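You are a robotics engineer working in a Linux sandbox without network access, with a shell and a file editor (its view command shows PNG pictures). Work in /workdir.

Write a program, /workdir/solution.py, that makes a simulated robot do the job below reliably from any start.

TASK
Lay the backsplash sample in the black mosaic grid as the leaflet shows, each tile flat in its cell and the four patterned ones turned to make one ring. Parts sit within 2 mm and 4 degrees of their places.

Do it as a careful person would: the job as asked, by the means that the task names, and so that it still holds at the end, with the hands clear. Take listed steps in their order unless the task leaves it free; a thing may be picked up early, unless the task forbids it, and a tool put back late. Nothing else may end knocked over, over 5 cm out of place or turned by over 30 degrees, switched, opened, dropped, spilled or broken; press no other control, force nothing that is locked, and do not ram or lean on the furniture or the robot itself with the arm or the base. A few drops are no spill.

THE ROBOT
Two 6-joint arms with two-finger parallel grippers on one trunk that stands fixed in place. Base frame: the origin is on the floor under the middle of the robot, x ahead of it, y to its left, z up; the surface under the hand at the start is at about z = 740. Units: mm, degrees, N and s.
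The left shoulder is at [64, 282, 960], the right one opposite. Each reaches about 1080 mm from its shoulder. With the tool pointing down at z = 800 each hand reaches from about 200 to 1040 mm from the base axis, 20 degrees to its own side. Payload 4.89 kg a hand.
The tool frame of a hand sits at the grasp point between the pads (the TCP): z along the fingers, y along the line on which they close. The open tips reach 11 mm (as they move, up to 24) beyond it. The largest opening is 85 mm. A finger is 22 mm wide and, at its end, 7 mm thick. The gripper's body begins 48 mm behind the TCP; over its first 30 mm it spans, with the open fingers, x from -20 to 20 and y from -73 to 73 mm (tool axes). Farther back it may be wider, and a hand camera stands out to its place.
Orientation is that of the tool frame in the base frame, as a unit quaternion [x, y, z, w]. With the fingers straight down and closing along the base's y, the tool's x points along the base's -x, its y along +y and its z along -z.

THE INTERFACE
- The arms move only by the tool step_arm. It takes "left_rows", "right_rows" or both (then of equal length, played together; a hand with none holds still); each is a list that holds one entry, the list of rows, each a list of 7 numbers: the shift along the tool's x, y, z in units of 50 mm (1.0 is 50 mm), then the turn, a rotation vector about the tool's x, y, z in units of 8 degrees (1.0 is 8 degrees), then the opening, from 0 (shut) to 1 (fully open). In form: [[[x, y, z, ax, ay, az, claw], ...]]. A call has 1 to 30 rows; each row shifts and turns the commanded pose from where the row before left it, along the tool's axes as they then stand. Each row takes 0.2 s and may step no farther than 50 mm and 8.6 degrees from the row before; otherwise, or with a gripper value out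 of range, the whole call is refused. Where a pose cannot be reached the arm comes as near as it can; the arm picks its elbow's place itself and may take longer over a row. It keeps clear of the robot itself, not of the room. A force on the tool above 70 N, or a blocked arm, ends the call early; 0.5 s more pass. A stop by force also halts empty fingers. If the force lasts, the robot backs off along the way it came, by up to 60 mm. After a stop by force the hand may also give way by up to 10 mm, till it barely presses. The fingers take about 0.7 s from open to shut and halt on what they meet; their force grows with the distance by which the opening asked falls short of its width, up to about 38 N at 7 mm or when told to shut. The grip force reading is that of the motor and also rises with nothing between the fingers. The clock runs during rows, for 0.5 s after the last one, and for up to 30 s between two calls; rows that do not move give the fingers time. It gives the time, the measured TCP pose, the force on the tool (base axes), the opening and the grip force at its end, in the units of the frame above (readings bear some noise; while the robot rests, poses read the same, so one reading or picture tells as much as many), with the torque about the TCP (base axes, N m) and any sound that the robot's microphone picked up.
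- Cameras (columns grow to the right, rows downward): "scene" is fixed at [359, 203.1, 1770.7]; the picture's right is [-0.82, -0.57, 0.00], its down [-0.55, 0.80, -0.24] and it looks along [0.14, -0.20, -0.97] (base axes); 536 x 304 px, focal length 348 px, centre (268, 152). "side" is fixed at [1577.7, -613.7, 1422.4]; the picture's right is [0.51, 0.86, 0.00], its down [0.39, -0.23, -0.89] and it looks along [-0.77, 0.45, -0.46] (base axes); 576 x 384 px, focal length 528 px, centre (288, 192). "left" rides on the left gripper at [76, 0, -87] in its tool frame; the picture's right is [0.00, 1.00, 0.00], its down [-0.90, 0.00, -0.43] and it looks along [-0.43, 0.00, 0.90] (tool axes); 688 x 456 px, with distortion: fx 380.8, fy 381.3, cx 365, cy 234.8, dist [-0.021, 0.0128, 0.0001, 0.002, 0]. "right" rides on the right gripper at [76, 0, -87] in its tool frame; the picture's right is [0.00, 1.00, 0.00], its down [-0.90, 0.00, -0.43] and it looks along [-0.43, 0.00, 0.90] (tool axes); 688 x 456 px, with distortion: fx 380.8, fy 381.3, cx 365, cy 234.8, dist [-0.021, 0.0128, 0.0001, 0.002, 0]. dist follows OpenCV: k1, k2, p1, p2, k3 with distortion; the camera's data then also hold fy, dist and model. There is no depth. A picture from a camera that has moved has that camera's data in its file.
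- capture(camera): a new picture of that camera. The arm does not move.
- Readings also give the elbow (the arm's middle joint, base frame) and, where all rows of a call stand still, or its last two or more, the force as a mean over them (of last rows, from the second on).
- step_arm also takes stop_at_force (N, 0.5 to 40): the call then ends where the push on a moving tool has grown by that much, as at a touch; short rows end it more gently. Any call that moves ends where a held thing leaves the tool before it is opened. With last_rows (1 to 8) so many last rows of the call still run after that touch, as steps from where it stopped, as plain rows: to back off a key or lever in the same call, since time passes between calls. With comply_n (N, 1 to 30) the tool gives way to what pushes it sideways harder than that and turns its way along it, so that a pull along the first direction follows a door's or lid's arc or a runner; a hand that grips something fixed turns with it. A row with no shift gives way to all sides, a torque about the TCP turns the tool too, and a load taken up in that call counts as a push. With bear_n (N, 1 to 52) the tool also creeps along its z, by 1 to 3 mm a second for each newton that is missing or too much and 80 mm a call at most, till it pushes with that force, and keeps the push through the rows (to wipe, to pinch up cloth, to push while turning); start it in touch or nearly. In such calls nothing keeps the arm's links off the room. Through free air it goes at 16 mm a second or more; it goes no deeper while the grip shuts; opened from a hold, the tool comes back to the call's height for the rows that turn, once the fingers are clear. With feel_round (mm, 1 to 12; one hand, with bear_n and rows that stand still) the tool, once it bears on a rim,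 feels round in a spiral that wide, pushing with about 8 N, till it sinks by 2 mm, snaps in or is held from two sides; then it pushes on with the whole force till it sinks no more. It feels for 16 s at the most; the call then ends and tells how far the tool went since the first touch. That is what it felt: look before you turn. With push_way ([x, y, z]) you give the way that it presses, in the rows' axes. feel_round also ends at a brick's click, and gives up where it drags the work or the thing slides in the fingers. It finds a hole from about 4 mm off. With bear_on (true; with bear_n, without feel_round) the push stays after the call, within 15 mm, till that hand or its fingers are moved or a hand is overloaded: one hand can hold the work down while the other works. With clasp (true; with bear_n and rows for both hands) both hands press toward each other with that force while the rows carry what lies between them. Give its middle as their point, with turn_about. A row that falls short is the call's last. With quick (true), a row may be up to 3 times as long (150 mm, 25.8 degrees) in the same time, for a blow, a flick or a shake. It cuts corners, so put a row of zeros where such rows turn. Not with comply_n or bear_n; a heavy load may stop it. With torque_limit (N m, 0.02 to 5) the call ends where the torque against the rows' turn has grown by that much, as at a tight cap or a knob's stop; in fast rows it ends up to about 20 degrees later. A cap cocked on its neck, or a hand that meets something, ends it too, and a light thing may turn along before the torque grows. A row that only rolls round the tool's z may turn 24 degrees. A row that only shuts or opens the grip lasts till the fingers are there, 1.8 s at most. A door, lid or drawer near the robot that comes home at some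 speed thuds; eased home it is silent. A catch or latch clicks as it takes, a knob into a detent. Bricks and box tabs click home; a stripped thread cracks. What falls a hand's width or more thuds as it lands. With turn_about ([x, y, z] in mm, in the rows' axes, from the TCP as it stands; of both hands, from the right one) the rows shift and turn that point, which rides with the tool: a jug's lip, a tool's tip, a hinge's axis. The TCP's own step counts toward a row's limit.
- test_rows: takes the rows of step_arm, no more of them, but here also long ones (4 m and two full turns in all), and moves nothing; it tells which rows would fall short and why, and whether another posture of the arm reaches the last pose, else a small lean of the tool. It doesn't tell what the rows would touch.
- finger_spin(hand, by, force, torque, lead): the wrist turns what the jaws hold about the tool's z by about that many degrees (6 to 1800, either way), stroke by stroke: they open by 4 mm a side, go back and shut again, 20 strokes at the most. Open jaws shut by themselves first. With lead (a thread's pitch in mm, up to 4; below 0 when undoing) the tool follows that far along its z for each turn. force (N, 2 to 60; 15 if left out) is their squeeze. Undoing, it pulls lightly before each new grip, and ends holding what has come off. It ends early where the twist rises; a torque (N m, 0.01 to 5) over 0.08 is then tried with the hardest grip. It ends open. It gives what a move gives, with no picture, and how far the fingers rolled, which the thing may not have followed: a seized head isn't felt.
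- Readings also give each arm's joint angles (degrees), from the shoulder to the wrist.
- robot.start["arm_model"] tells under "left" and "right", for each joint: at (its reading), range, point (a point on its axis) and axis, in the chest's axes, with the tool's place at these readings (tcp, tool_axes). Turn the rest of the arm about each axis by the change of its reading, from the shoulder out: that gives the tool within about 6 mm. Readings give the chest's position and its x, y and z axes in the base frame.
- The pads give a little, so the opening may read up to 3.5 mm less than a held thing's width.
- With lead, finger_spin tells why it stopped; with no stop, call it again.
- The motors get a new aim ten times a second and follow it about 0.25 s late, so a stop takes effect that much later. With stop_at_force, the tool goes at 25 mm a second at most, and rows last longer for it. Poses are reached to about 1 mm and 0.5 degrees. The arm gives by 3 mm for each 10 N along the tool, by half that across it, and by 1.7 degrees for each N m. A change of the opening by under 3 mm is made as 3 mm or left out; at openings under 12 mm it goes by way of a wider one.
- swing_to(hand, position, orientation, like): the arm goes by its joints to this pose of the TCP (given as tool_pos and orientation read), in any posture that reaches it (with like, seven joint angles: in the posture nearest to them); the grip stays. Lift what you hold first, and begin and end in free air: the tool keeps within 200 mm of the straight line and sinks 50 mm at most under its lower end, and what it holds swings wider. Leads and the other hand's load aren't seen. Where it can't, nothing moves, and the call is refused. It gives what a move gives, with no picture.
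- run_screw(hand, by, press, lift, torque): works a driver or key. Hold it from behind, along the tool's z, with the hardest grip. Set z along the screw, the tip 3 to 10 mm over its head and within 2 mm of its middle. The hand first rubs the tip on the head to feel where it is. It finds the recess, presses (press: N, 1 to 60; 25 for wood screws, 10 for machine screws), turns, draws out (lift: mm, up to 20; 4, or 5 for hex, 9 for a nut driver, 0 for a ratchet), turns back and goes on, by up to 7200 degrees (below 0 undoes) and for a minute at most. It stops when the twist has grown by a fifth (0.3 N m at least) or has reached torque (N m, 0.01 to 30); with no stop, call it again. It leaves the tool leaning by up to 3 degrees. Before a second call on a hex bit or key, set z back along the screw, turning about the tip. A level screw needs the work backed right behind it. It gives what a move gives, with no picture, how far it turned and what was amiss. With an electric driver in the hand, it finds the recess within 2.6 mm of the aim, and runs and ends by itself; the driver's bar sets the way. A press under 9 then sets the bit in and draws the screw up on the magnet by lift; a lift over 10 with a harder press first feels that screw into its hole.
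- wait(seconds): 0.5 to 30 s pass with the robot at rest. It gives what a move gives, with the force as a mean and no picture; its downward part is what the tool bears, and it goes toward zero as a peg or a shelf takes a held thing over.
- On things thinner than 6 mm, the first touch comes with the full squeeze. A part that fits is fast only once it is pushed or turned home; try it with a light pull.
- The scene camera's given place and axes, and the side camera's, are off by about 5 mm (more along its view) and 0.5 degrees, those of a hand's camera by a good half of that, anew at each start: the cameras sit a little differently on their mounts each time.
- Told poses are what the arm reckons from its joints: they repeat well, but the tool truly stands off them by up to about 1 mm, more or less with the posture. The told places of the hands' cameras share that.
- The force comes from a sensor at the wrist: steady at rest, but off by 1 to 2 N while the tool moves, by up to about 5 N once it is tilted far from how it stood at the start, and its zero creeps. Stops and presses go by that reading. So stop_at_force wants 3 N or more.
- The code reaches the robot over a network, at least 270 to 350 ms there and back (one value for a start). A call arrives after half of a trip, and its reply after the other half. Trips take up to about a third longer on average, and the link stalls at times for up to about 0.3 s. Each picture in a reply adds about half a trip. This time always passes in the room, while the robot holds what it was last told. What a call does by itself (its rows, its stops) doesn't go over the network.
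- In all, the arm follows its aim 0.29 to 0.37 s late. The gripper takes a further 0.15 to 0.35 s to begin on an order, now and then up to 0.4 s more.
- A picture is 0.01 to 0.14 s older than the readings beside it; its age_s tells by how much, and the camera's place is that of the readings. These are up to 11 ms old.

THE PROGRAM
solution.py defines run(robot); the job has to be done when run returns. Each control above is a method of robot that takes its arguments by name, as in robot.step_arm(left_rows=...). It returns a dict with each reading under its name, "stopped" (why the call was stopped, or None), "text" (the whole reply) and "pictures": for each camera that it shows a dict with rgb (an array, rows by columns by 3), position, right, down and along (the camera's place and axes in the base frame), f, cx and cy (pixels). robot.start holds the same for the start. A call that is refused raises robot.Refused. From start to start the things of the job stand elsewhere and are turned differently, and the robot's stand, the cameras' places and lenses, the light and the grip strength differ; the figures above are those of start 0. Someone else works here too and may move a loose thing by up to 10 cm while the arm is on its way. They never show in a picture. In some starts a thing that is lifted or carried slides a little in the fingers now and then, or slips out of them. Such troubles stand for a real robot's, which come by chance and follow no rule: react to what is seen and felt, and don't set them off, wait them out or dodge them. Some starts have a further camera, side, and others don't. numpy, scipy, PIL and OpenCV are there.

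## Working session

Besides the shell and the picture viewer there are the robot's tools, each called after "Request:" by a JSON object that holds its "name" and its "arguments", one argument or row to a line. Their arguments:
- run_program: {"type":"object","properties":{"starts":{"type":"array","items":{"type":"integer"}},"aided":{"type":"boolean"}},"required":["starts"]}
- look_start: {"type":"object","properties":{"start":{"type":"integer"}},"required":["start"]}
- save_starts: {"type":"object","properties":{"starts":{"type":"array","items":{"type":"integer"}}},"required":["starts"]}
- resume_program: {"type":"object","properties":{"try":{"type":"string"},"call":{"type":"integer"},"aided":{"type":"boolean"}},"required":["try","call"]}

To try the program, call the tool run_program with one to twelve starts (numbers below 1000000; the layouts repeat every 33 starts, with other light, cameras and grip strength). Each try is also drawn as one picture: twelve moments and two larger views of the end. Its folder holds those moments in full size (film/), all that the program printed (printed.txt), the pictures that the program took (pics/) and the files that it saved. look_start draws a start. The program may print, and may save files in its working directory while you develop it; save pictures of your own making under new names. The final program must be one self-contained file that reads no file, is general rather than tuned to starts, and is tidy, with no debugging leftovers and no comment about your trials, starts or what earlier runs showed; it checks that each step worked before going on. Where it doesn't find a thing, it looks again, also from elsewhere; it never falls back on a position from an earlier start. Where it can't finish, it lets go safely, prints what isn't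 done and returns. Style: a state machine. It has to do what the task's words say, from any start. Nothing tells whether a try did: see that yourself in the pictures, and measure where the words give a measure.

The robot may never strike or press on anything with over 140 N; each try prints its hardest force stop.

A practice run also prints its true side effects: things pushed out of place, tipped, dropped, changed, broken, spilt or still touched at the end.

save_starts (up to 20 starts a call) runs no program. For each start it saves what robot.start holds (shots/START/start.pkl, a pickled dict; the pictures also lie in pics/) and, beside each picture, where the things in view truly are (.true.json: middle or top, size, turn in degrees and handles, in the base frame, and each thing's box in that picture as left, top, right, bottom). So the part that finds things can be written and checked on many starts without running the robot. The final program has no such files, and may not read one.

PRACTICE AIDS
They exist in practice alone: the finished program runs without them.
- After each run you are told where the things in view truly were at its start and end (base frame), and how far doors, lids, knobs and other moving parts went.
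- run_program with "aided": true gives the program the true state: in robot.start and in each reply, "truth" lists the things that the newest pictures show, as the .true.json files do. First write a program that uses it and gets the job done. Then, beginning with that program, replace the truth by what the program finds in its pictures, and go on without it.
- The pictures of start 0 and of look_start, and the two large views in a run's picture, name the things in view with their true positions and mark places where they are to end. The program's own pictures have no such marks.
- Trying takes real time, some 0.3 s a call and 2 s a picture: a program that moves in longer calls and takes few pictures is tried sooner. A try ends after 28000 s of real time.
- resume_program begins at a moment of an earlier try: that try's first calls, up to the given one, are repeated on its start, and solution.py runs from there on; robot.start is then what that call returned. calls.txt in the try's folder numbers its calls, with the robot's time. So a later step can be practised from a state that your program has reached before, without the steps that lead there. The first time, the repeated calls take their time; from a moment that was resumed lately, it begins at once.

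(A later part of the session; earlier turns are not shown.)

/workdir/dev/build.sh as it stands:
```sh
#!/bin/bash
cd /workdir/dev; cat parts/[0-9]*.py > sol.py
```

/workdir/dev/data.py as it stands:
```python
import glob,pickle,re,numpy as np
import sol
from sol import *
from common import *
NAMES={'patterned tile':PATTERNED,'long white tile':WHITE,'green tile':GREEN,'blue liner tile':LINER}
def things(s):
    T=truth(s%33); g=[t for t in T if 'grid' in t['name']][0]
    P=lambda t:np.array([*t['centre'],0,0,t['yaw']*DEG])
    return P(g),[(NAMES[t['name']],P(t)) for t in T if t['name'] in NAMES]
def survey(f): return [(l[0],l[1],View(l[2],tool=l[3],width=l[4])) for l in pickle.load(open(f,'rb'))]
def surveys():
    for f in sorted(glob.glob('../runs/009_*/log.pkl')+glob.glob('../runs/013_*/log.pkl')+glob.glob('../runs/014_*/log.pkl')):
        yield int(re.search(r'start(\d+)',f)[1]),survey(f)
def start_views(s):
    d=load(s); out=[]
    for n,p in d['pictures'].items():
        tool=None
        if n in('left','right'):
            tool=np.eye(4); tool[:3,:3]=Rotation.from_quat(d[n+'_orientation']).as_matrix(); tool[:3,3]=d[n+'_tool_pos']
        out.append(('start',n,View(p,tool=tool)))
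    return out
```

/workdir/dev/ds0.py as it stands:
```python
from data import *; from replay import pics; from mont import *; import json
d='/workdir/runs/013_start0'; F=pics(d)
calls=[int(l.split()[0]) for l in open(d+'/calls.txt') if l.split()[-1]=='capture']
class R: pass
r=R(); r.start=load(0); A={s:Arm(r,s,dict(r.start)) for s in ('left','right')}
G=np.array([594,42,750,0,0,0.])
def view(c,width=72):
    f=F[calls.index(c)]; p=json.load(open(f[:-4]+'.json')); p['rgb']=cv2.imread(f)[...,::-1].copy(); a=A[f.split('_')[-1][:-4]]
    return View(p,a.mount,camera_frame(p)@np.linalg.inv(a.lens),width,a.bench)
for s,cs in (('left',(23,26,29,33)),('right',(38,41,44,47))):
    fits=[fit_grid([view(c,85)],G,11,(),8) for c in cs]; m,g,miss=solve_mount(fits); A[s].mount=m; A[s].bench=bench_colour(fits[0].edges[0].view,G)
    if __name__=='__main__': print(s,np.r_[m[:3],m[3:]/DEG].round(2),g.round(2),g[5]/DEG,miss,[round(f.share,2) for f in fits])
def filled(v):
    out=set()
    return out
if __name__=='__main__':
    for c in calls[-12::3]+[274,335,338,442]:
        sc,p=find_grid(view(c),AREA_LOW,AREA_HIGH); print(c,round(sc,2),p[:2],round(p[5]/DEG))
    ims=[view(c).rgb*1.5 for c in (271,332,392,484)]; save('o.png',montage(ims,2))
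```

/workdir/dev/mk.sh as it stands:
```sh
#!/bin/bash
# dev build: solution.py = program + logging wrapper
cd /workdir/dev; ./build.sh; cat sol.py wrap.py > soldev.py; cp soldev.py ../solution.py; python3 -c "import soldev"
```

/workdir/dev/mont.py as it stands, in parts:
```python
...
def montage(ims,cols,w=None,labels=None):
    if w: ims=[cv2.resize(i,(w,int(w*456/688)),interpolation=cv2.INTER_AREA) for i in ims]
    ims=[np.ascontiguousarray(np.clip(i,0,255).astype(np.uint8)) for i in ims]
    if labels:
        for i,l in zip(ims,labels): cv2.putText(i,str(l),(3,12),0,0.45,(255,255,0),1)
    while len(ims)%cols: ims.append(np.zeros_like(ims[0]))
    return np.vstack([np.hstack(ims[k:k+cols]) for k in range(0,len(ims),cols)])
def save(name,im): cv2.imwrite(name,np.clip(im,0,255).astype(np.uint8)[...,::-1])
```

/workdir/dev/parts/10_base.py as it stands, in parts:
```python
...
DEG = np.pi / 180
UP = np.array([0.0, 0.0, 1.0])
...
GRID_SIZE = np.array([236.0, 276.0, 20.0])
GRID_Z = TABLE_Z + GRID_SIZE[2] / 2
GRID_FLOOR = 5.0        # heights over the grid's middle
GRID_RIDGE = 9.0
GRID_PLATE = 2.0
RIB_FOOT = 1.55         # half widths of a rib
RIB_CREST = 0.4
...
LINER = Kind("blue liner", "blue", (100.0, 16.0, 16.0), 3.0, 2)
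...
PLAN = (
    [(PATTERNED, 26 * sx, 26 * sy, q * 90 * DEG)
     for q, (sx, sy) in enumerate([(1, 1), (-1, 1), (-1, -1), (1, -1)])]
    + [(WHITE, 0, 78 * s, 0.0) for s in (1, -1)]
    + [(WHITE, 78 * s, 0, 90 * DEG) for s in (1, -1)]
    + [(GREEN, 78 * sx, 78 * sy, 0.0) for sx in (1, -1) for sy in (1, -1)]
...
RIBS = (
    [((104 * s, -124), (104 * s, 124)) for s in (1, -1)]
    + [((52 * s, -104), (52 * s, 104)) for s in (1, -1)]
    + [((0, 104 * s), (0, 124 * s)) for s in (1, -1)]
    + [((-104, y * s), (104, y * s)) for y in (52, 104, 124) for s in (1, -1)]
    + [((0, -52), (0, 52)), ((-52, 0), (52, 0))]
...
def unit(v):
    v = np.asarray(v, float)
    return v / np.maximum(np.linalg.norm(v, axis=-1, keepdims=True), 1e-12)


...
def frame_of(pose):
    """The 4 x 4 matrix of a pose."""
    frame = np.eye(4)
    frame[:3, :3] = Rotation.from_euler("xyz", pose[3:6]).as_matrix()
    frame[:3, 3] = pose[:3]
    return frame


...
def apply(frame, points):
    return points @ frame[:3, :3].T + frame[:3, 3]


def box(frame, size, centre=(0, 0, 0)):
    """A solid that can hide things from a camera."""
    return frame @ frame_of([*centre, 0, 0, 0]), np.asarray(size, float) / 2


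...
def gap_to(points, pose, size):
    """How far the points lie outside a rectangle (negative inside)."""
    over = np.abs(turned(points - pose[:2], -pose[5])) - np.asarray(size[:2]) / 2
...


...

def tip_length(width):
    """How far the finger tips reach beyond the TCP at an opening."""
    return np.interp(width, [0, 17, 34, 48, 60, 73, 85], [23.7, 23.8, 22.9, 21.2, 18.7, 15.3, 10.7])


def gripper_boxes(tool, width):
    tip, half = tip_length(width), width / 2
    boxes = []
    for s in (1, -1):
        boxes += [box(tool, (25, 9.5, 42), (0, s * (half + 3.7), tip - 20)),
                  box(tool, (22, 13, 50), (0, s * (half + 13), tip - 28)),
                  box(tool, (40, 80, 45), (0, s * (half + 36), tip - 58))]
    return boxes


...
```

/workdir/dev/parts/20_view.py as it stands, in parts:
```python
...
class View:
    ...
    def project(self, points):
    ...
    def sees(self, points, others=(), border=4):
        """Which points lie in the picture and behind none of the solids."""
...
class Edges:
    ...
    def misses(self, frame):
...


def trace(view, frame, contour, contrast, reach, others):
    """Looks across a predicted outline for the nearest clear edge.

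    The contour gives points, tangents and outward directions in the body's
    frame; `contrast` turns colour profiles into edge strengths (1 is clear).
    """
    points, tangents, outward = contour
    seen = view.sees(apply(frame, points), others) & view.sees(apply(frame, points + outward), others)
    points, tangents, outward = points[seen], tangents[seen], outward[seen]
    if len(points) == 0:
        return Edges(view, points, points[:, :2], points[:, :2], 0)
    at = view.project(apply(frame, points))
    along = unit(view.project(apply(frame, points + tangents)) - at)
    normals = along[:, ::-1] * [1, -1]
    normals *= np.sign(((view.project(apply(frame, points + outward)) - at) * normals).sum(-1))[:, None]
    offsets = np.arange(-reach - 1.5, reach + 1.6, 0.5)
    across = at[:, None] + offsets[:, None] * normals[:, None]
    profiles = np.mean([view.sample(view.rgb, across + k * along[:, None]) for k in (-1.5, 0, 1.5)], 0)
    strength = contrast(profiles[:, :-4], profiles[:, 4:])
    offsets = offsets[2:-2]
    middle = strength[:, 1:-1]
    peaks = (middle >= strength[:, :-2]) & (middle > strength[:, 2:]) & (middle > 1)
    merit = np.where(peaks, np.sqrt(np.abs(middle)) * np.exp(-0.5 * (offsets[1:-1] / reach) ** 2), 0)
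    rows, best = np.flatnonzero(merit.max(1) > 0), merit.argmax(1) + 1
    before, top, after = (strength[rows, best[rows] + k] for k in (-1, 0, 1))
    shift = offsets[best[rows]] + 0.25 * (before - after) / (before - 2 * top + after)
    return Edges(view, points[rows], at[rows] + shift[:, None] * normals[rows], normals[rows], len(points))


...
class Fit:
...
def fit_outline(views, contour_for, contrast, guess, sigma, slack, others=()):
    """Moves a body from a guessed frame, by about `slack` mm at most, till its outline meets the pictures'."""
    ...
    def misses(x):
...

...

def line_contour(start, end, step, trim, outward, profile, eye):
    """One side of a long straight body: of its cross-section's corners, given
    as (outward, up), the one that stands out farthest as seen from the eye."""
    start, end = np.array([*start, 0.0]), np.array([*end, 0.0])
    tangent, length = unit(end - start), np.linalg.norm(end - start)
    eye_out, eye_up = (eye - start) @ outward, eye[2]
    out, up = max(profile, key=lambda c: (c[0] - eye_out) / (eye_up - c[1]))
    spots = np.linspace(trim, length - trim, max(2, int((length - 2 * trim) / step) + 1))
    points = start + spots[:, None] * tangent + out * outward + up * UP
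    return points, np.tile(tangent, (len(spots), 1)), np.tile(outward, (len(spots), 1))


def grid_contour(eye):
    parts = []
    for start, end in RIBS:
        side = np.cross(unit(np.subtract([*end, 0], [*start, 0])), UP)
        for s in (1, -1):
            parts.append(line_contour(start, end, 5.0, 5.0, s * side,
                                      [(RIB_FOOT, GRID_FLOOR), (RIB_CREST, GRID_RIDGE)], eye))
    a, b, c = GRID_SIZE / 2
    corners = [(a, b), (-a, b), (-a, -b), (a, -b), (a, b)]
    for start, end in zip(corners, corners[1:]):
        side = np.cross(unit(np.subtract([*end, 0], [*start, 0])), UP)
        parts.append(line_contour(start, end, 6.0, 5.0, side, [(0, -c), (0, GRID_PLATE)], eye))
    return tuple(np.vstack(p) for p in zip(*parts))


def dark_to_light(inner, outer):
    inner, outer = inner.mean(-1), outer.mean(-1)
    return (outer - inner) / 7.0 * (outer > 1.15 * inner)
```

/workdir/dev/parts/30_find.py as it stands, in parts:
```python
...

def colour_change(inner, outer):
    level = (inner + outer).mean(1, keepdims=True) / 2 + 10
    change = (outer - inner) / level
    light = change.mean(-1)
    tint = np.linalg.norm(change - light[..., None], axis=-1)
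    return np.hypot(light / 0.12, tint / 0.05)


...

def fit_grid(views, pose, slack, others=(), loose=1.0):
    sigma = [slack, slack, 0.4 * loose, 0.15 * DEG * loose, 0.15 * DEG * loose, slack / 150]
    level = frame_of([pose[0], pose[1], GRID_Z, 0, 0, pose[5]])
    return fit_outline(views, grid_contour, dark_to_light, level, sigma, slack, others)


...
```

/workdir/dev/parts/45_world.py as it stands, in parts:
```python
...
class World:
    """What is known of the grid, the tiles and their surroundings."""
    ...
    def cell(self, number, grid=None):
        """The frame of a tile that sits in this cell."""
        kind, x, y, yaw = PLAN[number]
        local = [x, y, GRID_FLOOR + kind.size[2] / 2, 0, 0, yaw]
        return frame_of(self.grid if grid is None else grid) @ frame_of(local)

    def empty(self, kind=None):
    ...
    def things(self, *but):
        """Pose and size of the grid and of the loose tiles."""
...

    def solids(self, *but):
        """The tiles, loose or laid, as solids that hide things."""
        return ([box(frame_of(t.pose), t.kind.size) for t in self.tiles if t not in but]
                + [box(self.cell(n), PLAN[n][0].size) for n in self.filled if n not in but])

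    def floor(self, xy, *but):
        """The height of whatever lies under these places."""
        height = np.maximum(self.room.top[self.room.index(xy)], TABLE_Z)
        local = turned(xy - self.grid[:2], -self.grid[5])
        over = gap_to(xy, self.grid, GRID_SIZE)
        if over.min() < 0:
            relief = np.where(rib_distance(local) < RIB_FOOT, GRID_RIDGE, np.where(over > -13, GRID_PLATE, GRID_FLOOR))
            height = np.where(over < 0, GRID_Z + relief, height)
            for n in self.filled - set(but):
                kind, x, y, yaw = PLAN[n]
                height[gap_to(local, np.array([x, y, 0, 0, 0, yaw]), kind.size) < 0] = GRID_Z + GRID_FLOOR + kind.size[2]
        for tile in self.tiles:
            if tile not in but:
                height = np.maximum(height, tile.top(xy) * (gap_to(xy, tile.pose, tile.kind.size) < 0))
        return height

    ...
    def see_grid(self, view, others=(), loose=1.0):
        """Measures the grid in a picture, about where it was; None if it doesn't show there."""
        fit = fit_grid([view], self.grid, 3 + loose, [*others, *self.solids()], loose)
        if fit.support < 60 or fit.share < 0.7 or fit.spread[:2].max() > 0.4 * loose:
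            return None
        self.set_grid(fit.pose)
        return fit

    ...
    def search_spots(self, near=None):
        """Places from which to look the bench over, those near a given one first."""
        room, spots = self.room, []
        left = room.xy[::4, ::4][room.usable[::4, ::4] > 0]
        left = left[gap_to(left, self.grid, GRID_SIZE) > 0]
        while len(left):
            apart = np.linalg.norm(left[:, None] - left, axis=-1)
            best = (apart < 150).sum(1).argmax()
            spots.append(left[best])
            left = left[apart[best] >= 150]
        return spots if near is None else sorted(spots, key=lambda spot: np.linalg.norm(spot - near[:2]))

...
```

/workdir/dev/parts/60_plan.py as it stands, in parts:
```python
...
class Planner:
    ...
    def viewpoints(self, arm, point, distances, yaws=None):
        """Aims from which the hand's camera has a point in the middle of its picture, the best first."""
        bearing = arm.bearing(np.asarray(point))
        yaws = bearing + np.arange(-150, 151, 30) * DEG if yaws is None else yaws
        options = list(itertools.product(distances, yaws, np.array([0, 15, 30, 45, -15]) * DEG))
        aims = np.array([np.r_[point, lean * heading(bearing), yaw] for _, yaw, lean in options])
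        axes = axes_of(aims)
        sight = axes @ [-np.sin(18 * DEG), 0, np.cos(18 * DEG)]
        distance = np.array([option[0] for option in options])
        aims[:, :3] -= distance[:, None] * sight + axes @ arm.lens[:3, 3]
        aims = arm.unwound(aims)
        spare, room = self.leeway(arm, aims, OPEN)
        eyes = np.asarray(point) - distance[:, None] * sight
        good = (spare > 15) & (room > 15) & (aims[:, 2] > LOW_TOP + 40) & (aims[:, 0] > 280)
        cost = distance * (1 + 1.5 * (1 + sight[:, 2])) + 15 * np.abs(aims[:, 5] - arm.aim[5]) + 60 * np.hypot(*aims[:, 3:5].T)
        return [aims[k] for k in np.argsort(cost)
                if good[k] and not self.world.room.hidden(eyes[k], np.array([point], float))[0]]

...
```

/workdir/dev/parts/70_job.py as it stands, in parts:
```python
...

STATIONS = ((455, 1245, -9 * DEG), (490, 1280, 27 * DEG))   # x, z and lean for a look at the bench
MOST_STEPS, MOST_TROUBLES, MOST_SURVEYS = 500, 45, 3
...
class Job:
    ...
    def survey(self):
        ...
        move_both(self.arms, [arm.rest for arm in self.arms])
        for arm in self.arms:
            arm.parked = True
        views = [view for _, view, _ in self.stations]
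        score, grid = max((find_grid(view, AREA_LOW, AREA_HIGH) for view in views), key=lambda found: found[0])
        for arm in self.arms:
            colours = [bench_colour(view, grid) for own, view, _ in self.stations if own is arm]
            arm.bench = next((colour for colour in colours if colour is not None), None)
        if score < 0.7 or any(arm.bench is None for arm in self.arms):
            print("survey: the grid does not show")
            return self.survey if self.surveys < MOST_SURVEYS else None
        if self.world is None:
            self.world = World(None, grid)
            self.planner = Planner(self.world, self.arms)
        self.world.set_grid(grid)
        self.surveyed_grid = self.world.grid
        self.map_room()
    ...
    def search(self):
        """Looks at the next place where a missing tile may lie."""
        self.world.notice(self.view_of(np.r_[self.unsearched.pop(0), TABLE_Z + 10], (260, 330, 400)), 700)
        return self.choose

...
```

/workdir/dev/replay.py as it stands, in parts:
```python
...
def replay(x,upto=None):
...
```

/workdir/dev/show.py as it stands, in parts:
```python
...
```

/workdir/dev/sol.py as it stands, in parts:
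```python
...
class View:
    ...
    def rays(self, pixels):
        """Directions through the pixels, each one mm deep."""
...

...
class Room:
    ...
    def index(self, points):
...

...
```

View /workdir/dev/o.png

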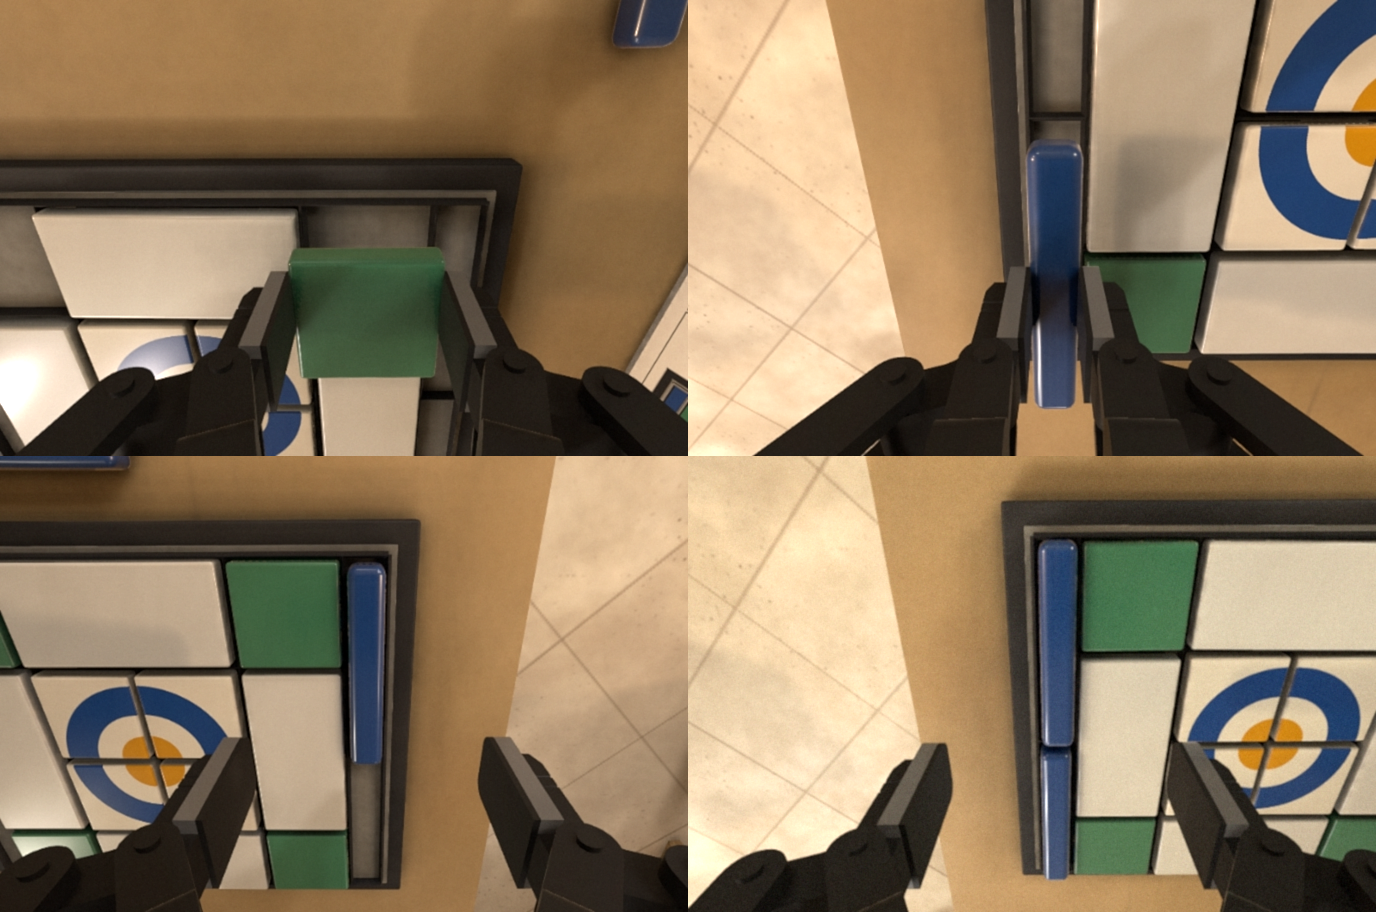

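```bash
cd /workdir/dev
python3 - <<'E'
p='parts/20_view.py'; s=open(p).read()
a=s.index('def grid_contour'); b=s.index('def dark_to_light')
s=s[:a]+'''def rim_contour(size, step, trim, profile, eye):
    """The four sides of a rectangular body."""
    a, b = size[0] / 2, size[1] / 2
    corners = [(a, b), (-a, b), (-a, -b), (a, -b), (a, b)]
    return joined(line_contour(start, end, step, trim, 1, profile, eye) for start, end in zip(corners, corners[1:]))


def tile_contour(kind, eye):
    r, c = kind.rounding, kind.size[2] / 2
    profile = [(r * np.cos(t) - r, s * (c - r + r * np.sin(t)))
               for s in (1, -1) for t in np.linspace(0, np.pi / 2, 7)]
    return rim_contour(kind.size, min(2.5, kind.size[1] / 12), r + 1.5, profile, eye)


def grid_contour(eye, filled=()):
    """The grid's rim and its ribs; in filled cells, the upper edges of the tiles in place of the ribs."""
    profile = [(RIB_FOOT, GRID_FLOOR), (RIB_CREST, GRID_RIDGE)]
    ribs = joined(line_contour(start, end, 5.0, 5.0, side, profile, eye) for start, end in RIBS for side in (1, -1))
    parts = [rim_contour(GRID_SIZE, 4.0, 5.0, [(0, -GRID_SIZE[2] / 2), (0, GRID_PLATE)], eye)]
    for cell in filled:
        kind, pose = PLAN[cell][0], seat_in_grid(cell)
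        bare = gap_to(ribs[0][:, :2] + 2 * ribs[2][:, :2], pose, kind.size) > 1
        ribs = tuple(part[bare] for part in ribs)
        frame = frame_of(pose)
        points, tangents, outward = tile_contour(kind, (eye - pose[:3]) @ frame[:3, :3])
        upper = np.flatnonzero(points[:, 2] > 0)[::2 if kind is not LINER else 4]
        parts.append((apply(frame, points[upper]), tangents[upper] @ frame[:3, :3].T, -outward[upper] @ frame[:3, :3].T))
    return joined([ribs, *parts])


'''+s[b:]
a=s.index('def line_contour'); b=s.index('def rim_contour')
s=s[:a]+'''def joined(contours):
    return tuple(np.vstack(parts) for parts in zip(*contours))


def line_contour(start, end, step, trim, side, profile, eye):
    """One side of a long straight body: of its cross-section's corners, given
    as (outward, up), the one that stands out farthest as seen from the eye."""
    start, end = np.array([*start, 0.0]), np.array([*end, 0.0])
    tangent, length = unit(end - start), np.linalg.norm(end - start)
    outward = side * np.array([tangent[1], -tangent[0], 0])
    eye_out, eye_up = (eye - start) @ outward, eye[2]
    out, up = max(profile, key=lambda c: (c[0] - eye_out) / (eye_up - c[1]))
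    spots = np.linspace(trim, length - trim, max(2, int((length - 2 * trim) / step) + 1))
    points = start + spots[:, None] * tangent + out * outward + up * UP
    return points, np.tile(tangent, (len(spots), 1)), np.tile(outward, (len(spots), 1))


'''+s[b:]
s=s.replace('''    seen = view.sees(apply(frame, points), others) & view.sees(apply(frame, points + outward), others)
''','''    seen = view.sees(apply(frame, points), others) & view.sees(apply(frame, points + outward + 0.5 * UP), others)
''')
open(p,'w').write(s)

p='parts/30_find.py'; s=open(p).read()
s=s[s.index('def colour_change'):]
s=s.replace("def fit_grid(views, pose, slack, others=(), loose=1.0):","def fit_grid(views, pose, slack, others=(), loose=1.0, filled=()):")
s=s.replace("fit_outline(views, grid_contour, dark_to_light","fit_outline(views, lambda eye: grid_contour(eye, filled), dark_to_light")
open(p,'w').write(s)

p='parts/10_base.py'; s=open(p).read()
s=s.replace('''def tip_length(width):''','''def seat_in_grid(cell):
    """The pose, in the grid's frame, of a tile that sits in a cell."""
    kind, x, y, yaw = PLAN[cell]
    return np.array([x, y, GRID_FLOOR + kind.size[2] / 2, 0, 0, yaw])


def tip_length(width):''')
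open(p,'w').write(s)

p='parts/45_world.py'; s=open(p).read()
s=s.replace('''        kind, x, y, yaw = PLAN[number]
        local = [x, y, GRID_FLOOR + kind.size[2] / 2, 0, 0, yaw]
        return frame_of(self.grid if grid is None else grid) @ frame_of(local)
''','''        return frame_of(self.grid if grid is None else grid) @ frame_of(seat_in_grid(number))
''')
s=s.replace('''                kind, x, y, yaw = PLAN[n]
                height[gap_to(local, np.array([x, y, 0, 0, 0, yaw]), kind.size) < 0] = GRID_Z + GRID_FLOOR + kind.size[2]
''','''                size = PLAN[n][0].size
                height[gap_to(local, seat_in_grid(n), size) < 0] = GRID_Z + GRID_FLOOR + size[2]
''')
s=s.replace('''    def solids(self, *but):
        """The tiles, loose or laid, as solids that hide things."""
        return ([box(frame_of(t.pose), t.kind.size) for t in self.tiles if t not in but]
                + [box(self.cell(n), PLAN[n][0].size) for n in self.filled if n not in but])
''','''    def solids(self, *but):
        """The tiles, loose or laid, as solids that hide things; laid ones lean enough to leave their own edges free."""
        return ([box(frame_of(t.pose), t.kind.size) for t in self.tiles if t not in but]
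                + [box(self.cell(n), np.subtract(PLAN[n][0].size, PLAN[n][0].rounding * 0.7))
                   for n in self.filled if n not in but])
''')
s=s.replace("[*others, *self.solids()], loose)\n        if fit.support < 60 or fit.share < 0.7 or","[*others, *self.solids()], loose, self.filled)\n        if fit.support < 60 or fit.share < 0.5 or")
s=s.replace('''        left = room.xy[::4, ::4][room.usable[::4, ::4] > 0]
''','''        likely = (ndimage.distance_transform_edt(room.usable == 0) * room.PITCH < 110) & (room.inland > 10)
        left = room.xy[::4, ::4][likely[::4, ::4]]
''').replace("(apart < 150).sum(1)","(apart < 170).sum(1)").replace("apart[best] >= 150","apart[best] >= 170")
open(p,'w').write(s)

p='parts/60_plan.py'; s=open(p).read()
s=s.replace("sight = axes @ [-np.sin(18 * DEG), 0, np.cos(18 * DEG)]","sight = axes @ [-np.sin(15 * DEG), 0, np.cos(15 * DEG)]")
open(p,'w').write(s)

p='parts/70_job.py'; s=open(p).read()
s=s.replace("STATIONS = ((455, 1245, -9 * DEG), (490, 1280, 27 * DEG))","STATIONS = ((455, 1245, -14 * DEG), (490, 1280, 25 * DEG))")
s=s.replace("(260, 330, 400)), 700)","(370, 440)), 750)")
s=s.replace("if score < 0.7 or any","if score < (0.45 if self.world else 0.7) or any")
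open(p,'w').write(s)
E
./mk.sh; cat > t_g.py <<'E'
from ds0 import *
import time
order={85:[],91:[0],102:[0],271:[0,1,2,3,4,5,6,7,9,11],332:list(range(12)),392:list(range(12)),484:list(range(12))}
def cells(v):
    out=set()
    w=World(None,G)
    for n in range(16):
        k=PLAN[n][0]
        out.add(n)
    return out
ims=[]
for c,wd,fl,held in ((271,48,[0,1,2,3,4,5,6,7,8,10],(48,48,10)),(332,16,range(12),(100,16,16)),(392,72,[*range(12),13],None),(484,72,[*range(12),12,13,14],None),(335,16,range(12),(100,16,16)),(338,16,range(12),(100,16,16))):
    v=view(c,wd); w=World(None,G.copy()); w.filled=set(fl)
    oth=[box(v.tool,np.add(held,2),(0,0,tip_length(wd)-7+held[2]/2))] if held else []
    t=time.time(); fit=fit_grid([v],G,4,oth+w.solids(),1,w.filled)
    print(c,fit.shift[:3].round(2),(fit.shift[3:]/DEG).round(2),fit.support,round(fit.share,2),fit.spread[:2].round(2),round(time.time()-t,2))
    im=np.clip(v.rgb*1.5,0,255).astype(np.uint8).copy(); e=fit.edges[0]; m=e.misses(fit.frame)
    pts=grid_contour((v.eye-fit.frame[:3,3])@fit.frame[:3,:3],w.filled)[0]; P=apply(fit.frame,pts)
    for q in v.project(P[v.sees(P,oth+w.solids())]): cv2.circle(im,tuple(np.round(q).astype(int)),1,(255,0,255),-1)
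    for q,x in zip(e.found,m): cv2.circle(im,tuple(np.round(q).astype(int)),1,(0,255,0) if abs(x)<1 else (255,0,0) if x>0 else (0,200,255),-1)
    ims.append(im)
save('o.png',montage(ims[:4],2))
E
python3 t_g.py
```

```text
271 [ 0.02  1.22 -0.56] [-0.02 -0.35 -0.  ] 130 0.85 [0.1  0.13] 0.05
332 [-0.9  -0.04 -0.12] [ 0.03  0.01 -0.04] 73 0.95 [0.25 0.05] 0.05
392 [-0.87  0.31 -0.03] [ 0.06  0.27 -0.08] 327 0.9 [0.05 0.04] 0.06
484 [ 0.44  0.24 -0.01] [-0.09 -0.11 -0.29] 270 0.83 [0.06 0.05] 0.07
335 [-0.53  0.19  0.05] [ 0.02 -0.13 -0.05] 281 0.67 [0.23 0.11] 0.06
338 [-0.53  0.38 -0.2 ] [-0.05 -0.08 -0.04] 440 0.79 [0.08 0.1 ] 0.07
```

View /workdir/dev/o.png

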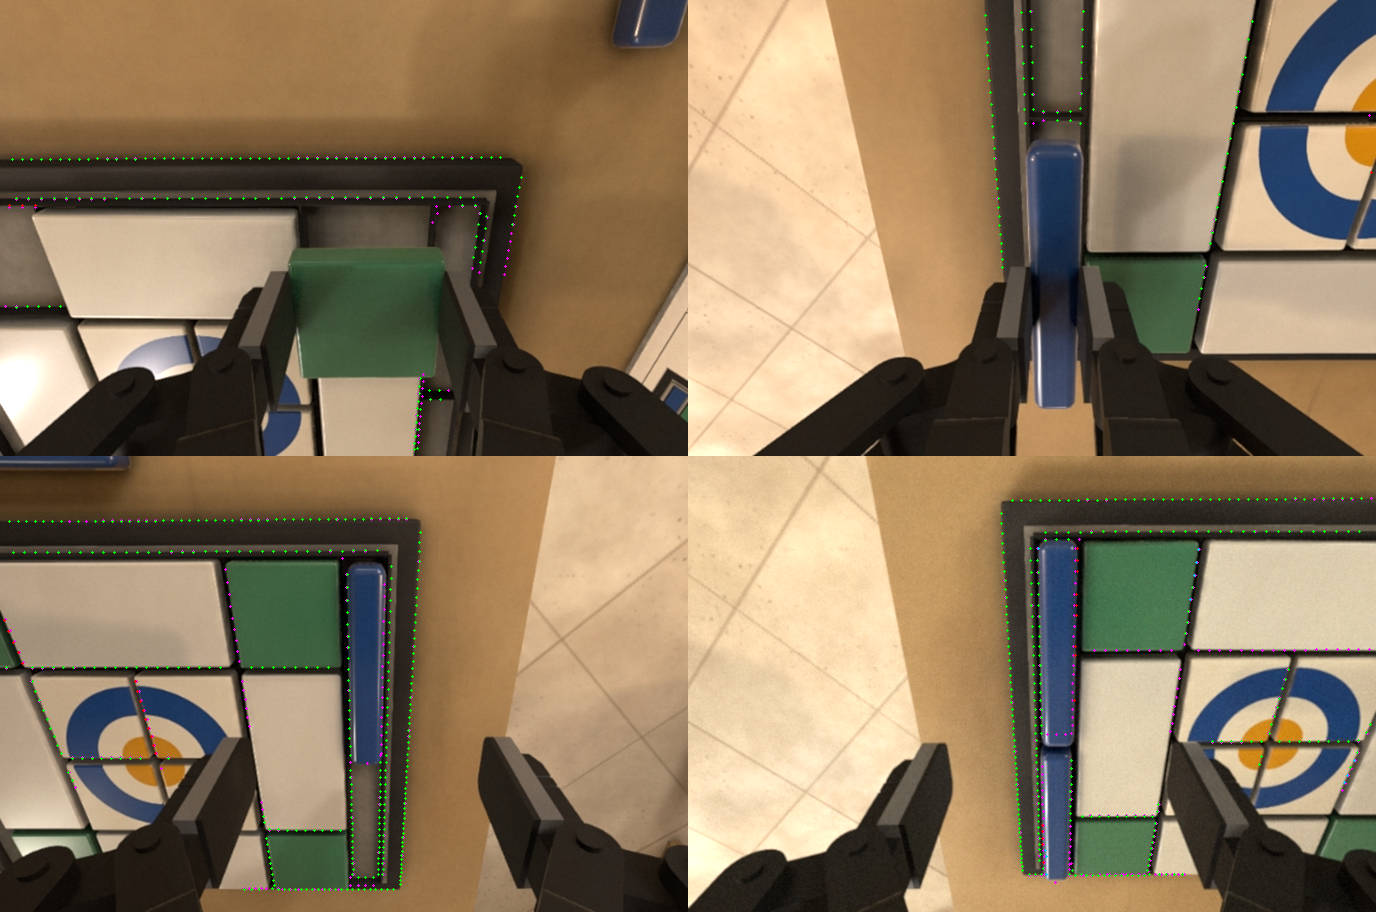

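```bash
cd /workdir/dev; cat > t_m.py <<'E'
from ds0 import *
import sol
def boxes(tool,width):
    tip, half = tip_length(width), width / 2
    out=[]
    for s in (1,-1):
        out+=[box(tool, (24, 9, 42), (0, s * (half + 3.7), tip - 20.5)),
              box(tool, (17, 9, 30), (0, s * (half + 10), tip - 33)),
              box(tool, (30, 26, 30), (0, s * (half + 17), tip - 56)),
              box(tool, (40, 70, 30), (0, s * 40, -56))]
    return out
ims=[]
for c,wd in ((332,16),(271,48),(392,72),(41,85)):
    v=view(c,wd); h,w=v.grey.shape; px=np.stack(np.meshgrid(np.arange(w),np.arange(h)),-1).reshape(-1,2).astype(float)
    P=v.eye+300*v.rays(px); im=np.clip(v.rgb*2.2,0,255).astype(np.uint8).copy()
    for bl,col in ((v.blockers,(255,0,255)),(boxes(v.tool,wd),(0,255,0))):
        v.blockers=bl; m=v.sees(P,border=-5).reshape(h,w); im[m^ndimage.binary_erosion(m,border_value=1)]=col
    ims.append(im[200:])
save('o.png',np.vstack([np.hstack(ims[:2]),np.hstack(ims[2:])]))
E
python3 t_m.py
```

```text
(no output)
```

View /workdir/dev/o.png

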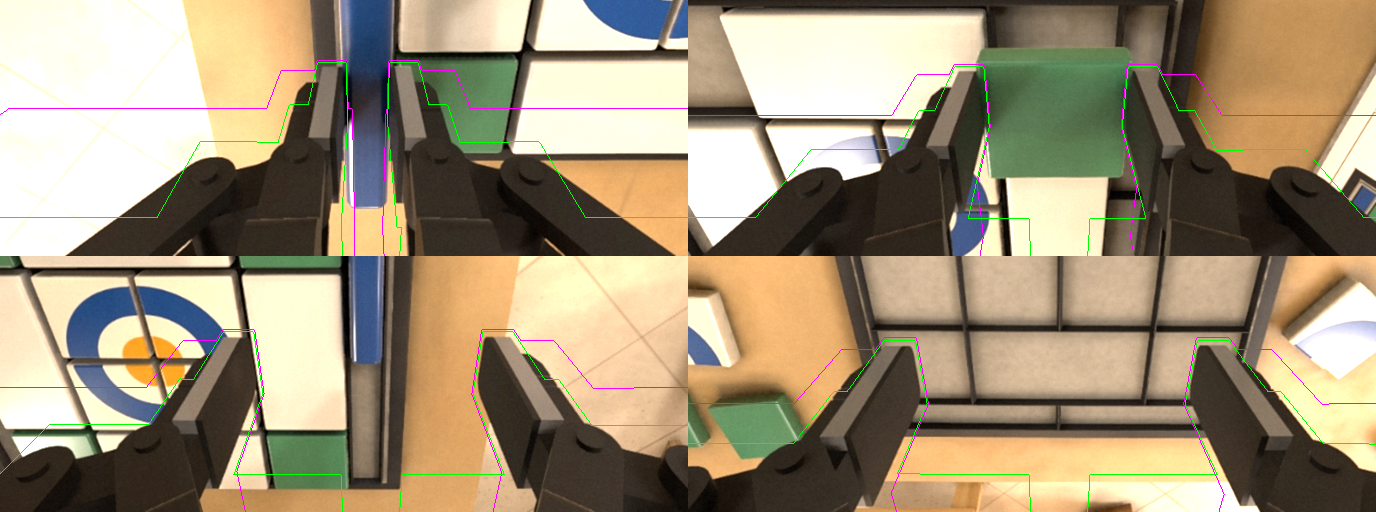

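```bash
cd /workdir/dev; python3 - <<'E'
p='parts/10_base.py'; s=open(p).read()
a=s.index("        boxes += [box(tool, (25, 9.5, 42)"); b=s.index("    return boxes")
s=s[:a]+'''        boxes += [box(tool, (25, 9.5, 42), (0, s * (half + 3.7), tip - 20)),
                  box(tool, (19, 11, 30), (0, s * (half + 10), tip - 32)),
                  box(tool, (32, 30, 30), (0, s * (half + 18), tip - 55)),
                  box(tool, (40, 70, 30), (0, s * (half + 40), -54))]
'''+s[b:]
open(p,'w').write(s)
E
./mk.sh; python3 t_g.py
```

```text
271 [ 0.01  1.13 -0.53] [-0.04 -0.33 -0.03] 140 0.81 [0.1  0.12] 0.06
332 [-0.7  -0.05  0.06] [ 0.09 -0.06 -0.12] 98 0.92 [0.19 0.05] 0.06
392 [-0.87  0.32  0.01] [ 0.05  0.24 -0.08] 340 0.89 [0.05 0.04] 0.07
484 [0.46 0.23 0.01] [-0.08 -0.1  -0.31] 280 0.82 [0.06 0.05] 0.07
335 [-0.53  0.21  0.05] [-0.   -0.11 -0.05] 349 0.7 [0.15 0.09] 0.08
338 [-0.54  0.38 -0.23] [-0.06 -0.07 -0.04] 458 0.77 [0.08 0.1 ] 0.09
```

Request:
{"name": "run_program", "arguments": {
  "starts": [1,30,17],
  "aided": true
}}

```text
start 1: the program ran to its end; ended at 804 s after 469 calls; force stops 0; side effects: none; picture: runs/014_start1/film.png
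truly, at the start (base frame, mm): mosaic grid middle [827.0, -29.0, 750.0], turned -86.0 degrees; patterned tile middle [672.0, 156.0, 745.0], turned 78.0 degrees; long white tile middle [631.0, -44.0, 745.0], turned 77.0 degrees; green tile middle [788.0, 303.0, 745.0], turned -117.0 degrees; blue liner tile middle [662.0, 311.0, 748.0], turned -20.0 degrees; patterned tile middle [748.0, -212.0, 745.0], turned -94.0 degrees; long white tile middle [848.0, -204.0, 745.0], turned 0.0 degrees; green tile middle [671.0, -199.0, 745.0], turned -95.0 degrees; blue liner tile middle [719.0, -374.0, 748.0], turned -14.0 degrees; patterned tile middle [763.0, 181.0, 745.0], turned 4.0 degrees; long white tile middle [921.0, 246.0, 745.0], turned 12.0 degrees; green tile middle [673.0, 237.0, 745.0], turned -102.0 degrees; blue liner tile middle [899.0, 151.0, 748.0], turned 154.0 degrees; patterned tile middle [857.0, -313.0, 745.0], turned 57.0 degrees; long white tile middle [957.0, -231.0, 745.0], turned -83.0 degrees; green tile middle [741.0, -309.0, 745.0], turned -75.0 degrees
truly, at the end (base frame, mm): mosaic grid middle [825.0, -28.0, 750.0], turned -86.0 degrees; patterned tile middle [797.0, -4.0, 760.0], turned 94.0 degrees; long white tile middle [819.0, 50.0, 760.0], turned 5.0 degrees; green tile middle [741.0, 44.0, 760.0], turned -86.0 degrees; blue liner tile middle [708.0, 14.0, 763.0], turned -85.0 degrees; patterned tile middle [853.0, -52.0, 760.0], turned -86.0 degrees; long white tile middle [831.0, -105.0, 760.0], turned 4.0 degrees; green tile middle [896.0, 57.0, 760.0], turned -86.0 degrees; blue liner tile middle [716.0, -87.0, 763.0], turned -86.0 degrees; patterned tile middle [849.0, 1.0, 760.0], turned 4.0 degrees; long white tile middle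 [748.0, -34.0, 760.0], turned 95.0 degrees; green tile middle [753.0, -111.0, 760.0], turned -86.0 degrees; blue liner tile middle [934.0, 34.0, 763.0], turned 94.0 degrees; patterned tile middle [801.0, -55.0, 760.0], turned -176.0 degrees; long white tile middle [902.0, -21.0, 760.0], turned -86.0 degrees; green tile middle [909.0, -100.0, 760.0], turned -86.0 degrees
pick: the fingers shut to 0.0 mm on the long white tile
Done: all tiles are laid.
calls 469 pics 87 t 804 cpu 87

start 30: the program ran to its end; ended at 912 s after 471 calls; force stops 0; side effects: none; picture: runs/014_start30/film.png
truly, at the start (base frame, mm): mosaic grid middle [698.0, -36.0, 750.0], turned -45.0 degrees; patterned tile middle [554.0, 57.0, 745.0], turned -46.0 degrees; long white tile middle [636.0, 139.0, 745.0], turned 45.0 degrees; green tile middle [492.0, 4.0, 745.0], turned -49.0 degrees; blue liner tile middle [441.0, 178.0, 748.0], turned -134.0 degrees; patterned tile middle [877.0, -110.0, 745.0], turned -173.0 degrees; long white tile middle [955.0, -41.0, 745.0], turned 28.0 degrees; green tile middle [778.0, -221.0, 745.0], turned -23.0 degrees; blue liner tile middle [933.0, -315.0, 748.0], turned -17.0 degrees; patterned tile middle [790.0, 192.0, 745.0], turned 96.0 degrees; long white tile middle [594.0, 228.0, 745.0], turned 41.0 degrees; green tile middle [452.0, 81.0, 745.0], turned -46.0 degrees; blue liner tile middle [500.0, 136.0, 748.0], turned 163.0 degrees; patterned tile middle [825.0, -278.0, 745.0], turned -129.0 degrees; long white tile middle [962.0, -173.0, 745.0], turned 40.0 degrees; green tile middle [881.0, -384.0, 745.0], turned -58.0 degrees
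truly, at the end (base frame, mm): mosaic grid middle [698.0, -36.0, 750.0], turned -45.0 degrees; patterned tile middle [735.0, -36.0, 760.0], turned -45.0 degrees; long white tile middle [754.0, -91.0, 760.0], turned 45.0 degrees; green tile middle [698.0, 75.0, 760.0], turned -45.0 degrees; blue liner tile middle [654.0, -152.0, 763.0], turned -45.0 degrees; patterned tile middle [661.0, -36.0, 760.0], turned 135.0 degrees; long white tile middle [643.0, -91.0, 760.0], turned -45.0 degrees; green tile middle [808.0, -36.0, 760.0], turned -45.0 degrees; blue liner tile middle [741.0, 82.0, 763.0], turned -45.0 degrees; patterned tile middle [698.0, 1.0, 760.0], turned 45.0 degrees; long white tile middle [643.0, 20.0, 760.0], turned 45.0 degrees; green tile middle [588.0, -35.0, 760.0], turned -45.0 degrees; blue liner tile middle [580.0, -80.0, 763.0], turned 135.0 degrees; patterned tile middle [698.0, -72.0, 760.0], turned -135.0 degrees; long white tile middle [753.0, 19.0, 760.0], turned -45.0 degrees; green tile middle [697.0, -146.0, 760.0], turned -45.0 degrees
lay: the blue liner tile stays 2.6 mm short of its place
carry: the blue liner tile left the hand
choose: no way to lay a blue liner tile
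lay: the blue liner tile stays 3.9 mm short of its place
Done: all tiles are laid.
calls 471 pics 94 t 912 cpu 142

start 17: the program ran to its end; ended at 1072 s after 562 calls; force stops 0; side effects: none; picture: runs/014_start17/film.png
truly, at the start (base frame, mm): mosaic grid middle [628.0, 10.0, 750.0], turned 0.0 degrees; patterned tile middle [452.0, -36.0, 745.0], turned 24.0 degrees; long white tile middle [453.0, 77.0, 745.0], turned 91.0 degrees; green tile middle [454.0, -150.0, 745.0], turned -4.0 degrees; blue liner tile middle [282.0, -88.0, 748.0], turned 88.0 degrees; patterned tile middle [799.0, -39.0, 745.0], turned -52.0 degrees; long white tile middle [909.0, 2.0, 745.0], turned -176.0 degrees; green tile middle [819.0, -165.0, 745.0], turned -91.0 degrees; blue liner tile middle [1046.0, 69.0, 748.0], turned 97.0 degrees; patterned tile middle [337.0, -58.0, 745.0], turned 79.0 degrees; long white tile middle [374.0, 71.0, 745.0], turned 81.0 degrees; green tile middle [375.0, -148.0, 745.0], turned 60.0 degrees; blue liner tile middle [303.0, 134.0, 748.0], turned 82.0 degrees; patterned tile middle [960.0, -128.0, 745.0], turned -100.0 degrees; long white tile middle [921.0, 112.0, 745.0], turned -96.0 degrees; green tile middle [643.0, -168.0, 745.0], turned 0.0 degrees
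truly, at the end (base frame, mm): mosaic grid middle [628.0, 10.0, 750.0], turned 0.0 degrees; patterned tile middle [654.0, 36.0, 760.0], turned 0.0 degrees; long white tile middle [706.0, 10.0, 760.0], turned 90.0 degrees; green tile middle [706.0, 88.0, 760.0], turned 1.0 degrees; blue liner tile middle [681.0, -103.0, 763.0], turned 0.0 degrees; patterned tile middle [654.0, -17.0, 760.0], turned -90.0 degrees; long white tile middle [628.0, 88.0, 760.0], turned -180.0 degrees; green tile middle [550.0, -69.0, 760.0], turned -90.0 degrees; blue liner tile middle [680.0, 124.0, 763.0], turned -180.0 degrees; patterned tile middle [602.0, 35.0, 760.0], turned 90.0 degrees; long white tile middle [550.0, 10.0, 760.0], turned 90.0 degrees; green tile middle [550.0, 87.0, 760.0], turned 90.0 degrees; blue liner tile middle [575.0, 124.0, 763.0], turned 0.0 degrees; patterned tile middle [602.0, -16.0, 760.0], turned -180.0 degrees; long white tile middle [628.0, -68.0, 760.0], turned -180.0 degrees; green tile middle [706.0, -68.0, 760.0], turned 0.0 degrees
Done: all tiles are laid.
calls 562 pics 102 t 1072 cpu 134
```

```bash
cd /workdir/runs/014_start1; grep -v " pic " log.txt | sed 's/np.float64//g' | cut -c1-200 | head -100
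```

```text
grep: log.txt: No such file or directory
```

```bash
ls -la /workdir/runs/014_start1 /workdir/runs/014_start30; ls /workdir; tail -12 /workdir/runs/014_start1/solution.py
```

```text
/workdir/runs/014_start1:
total 1572
drwxr-xr-x  4 agent agent    4096 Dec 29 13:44 .
drwxr-xr-x 29 agent agent    4096 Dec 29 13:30 ..
-rw-r--r--  1 agent agent    9674 Jan  1  1970 calls.txt
drwxr-xr-x  2 agent agent    4096 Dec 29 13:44 film
-rw-r--r--  1 agent agent 1467719 Jan  1  1970 film.png
drwxr-xr-x  2 agent agent   12288 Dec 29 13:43 pics
-rw-r--r--  1 agent agent     113 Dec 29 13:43 printed.txt
-rw-r--r--  1 agent agent   96191 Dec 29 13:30 solution.py

/workdir/runs/014_start30:
total 1640
drwxr-xr-x  4 agent agent    4096 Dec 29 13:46 .
drwxr-xr-x 29 agent agent    4096 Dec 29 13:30 ..
-rw-r--r--  1 agent agent    9703 Jan  1  1970 calls.txt
drwxr-xr-x  2 agent agent    4096 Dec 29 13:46 film
-rw-r--r--  1 agent agent 1537141 Jan  1  1970 film.png
drwxr-xr-x  2 agent agent   12288 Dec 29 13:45 pics
-rw-r--r--  1 agent agent     253 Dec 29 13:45 printed.txt
-rw-r--r--  1 agent agent   96191 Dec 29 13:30 solution.py
dev
pics
runs
shots
solution.py
start0
T0 = 0
def run(robot):
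    global REC, T0, JOB
    T0 = time.process_time(); REC = Rec(robot); JOB = Job(REC)
    try: JOB.run()
    except Exception:
        log(traceback.format_exc()); print(traceback.format_exc()[-600:])
    finally:
        print(f'calls {len(REC.calls)} pics {sum(c[0] == "capture" for c in REC.calls)} t {REC.t:.0f} cpu {time.process_time() - T0:.0f}')
        if not hasattr(robot, 'replaying'):
            open('log.txt', 'w').write('\n'.join(LOG) + '\n')
            pickle.dump(({**robot.start, 'pictures': {c: {**p, 'rgb': None} for c, p in robot.start['pictures'].items()}}, REC.calls), open('calls.pkl', 'wb'))
```

```bash
cd /workdir/dev; sed -i "s/if not hasattr(robot, 'replaying'):/if getattr(robot, 'replaying', None) is not True:/" wrap.py; python3 show.py 30 318-471 7 220
```

```text
30
```

View /workdir/dev/o.png

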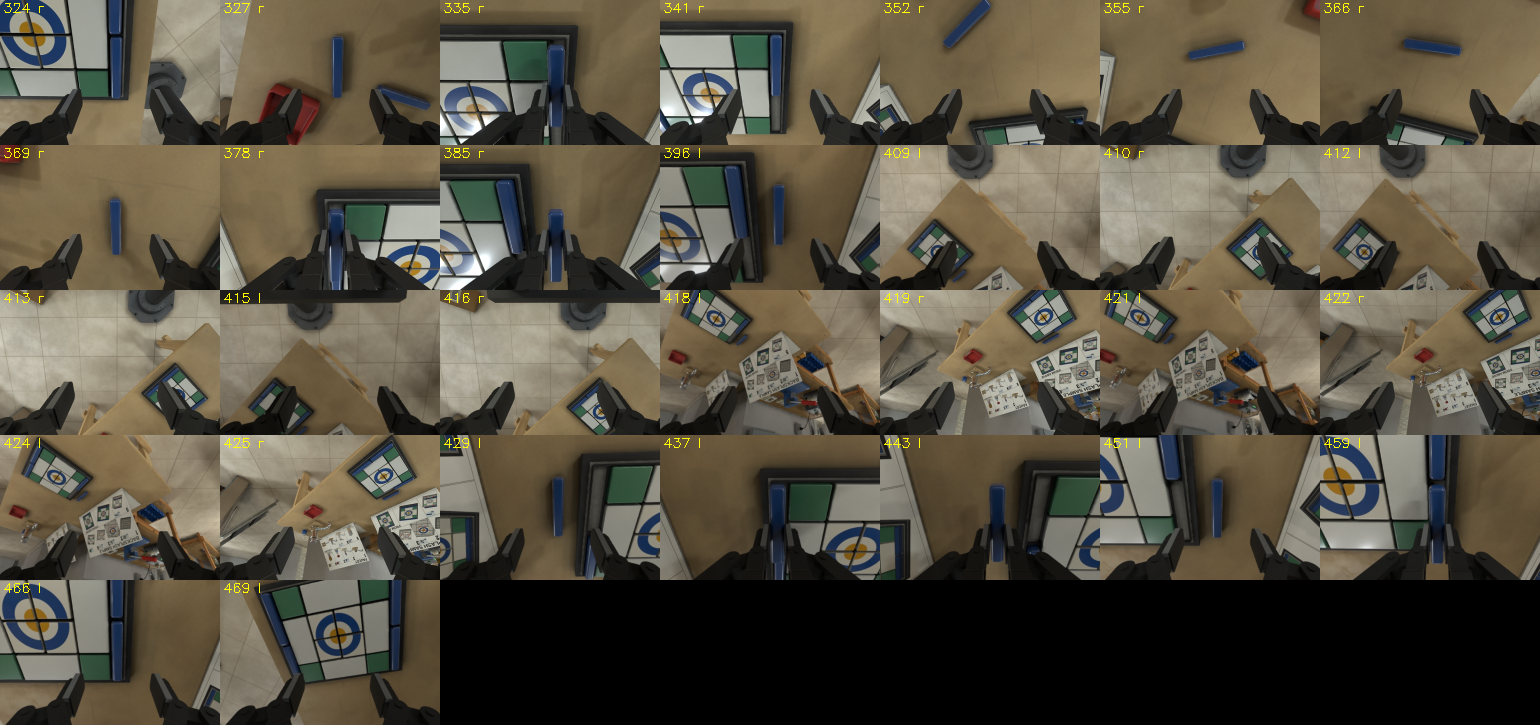

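```bash
cd /workdir/dev; ./mk.sh
```

```text
(no output)
```

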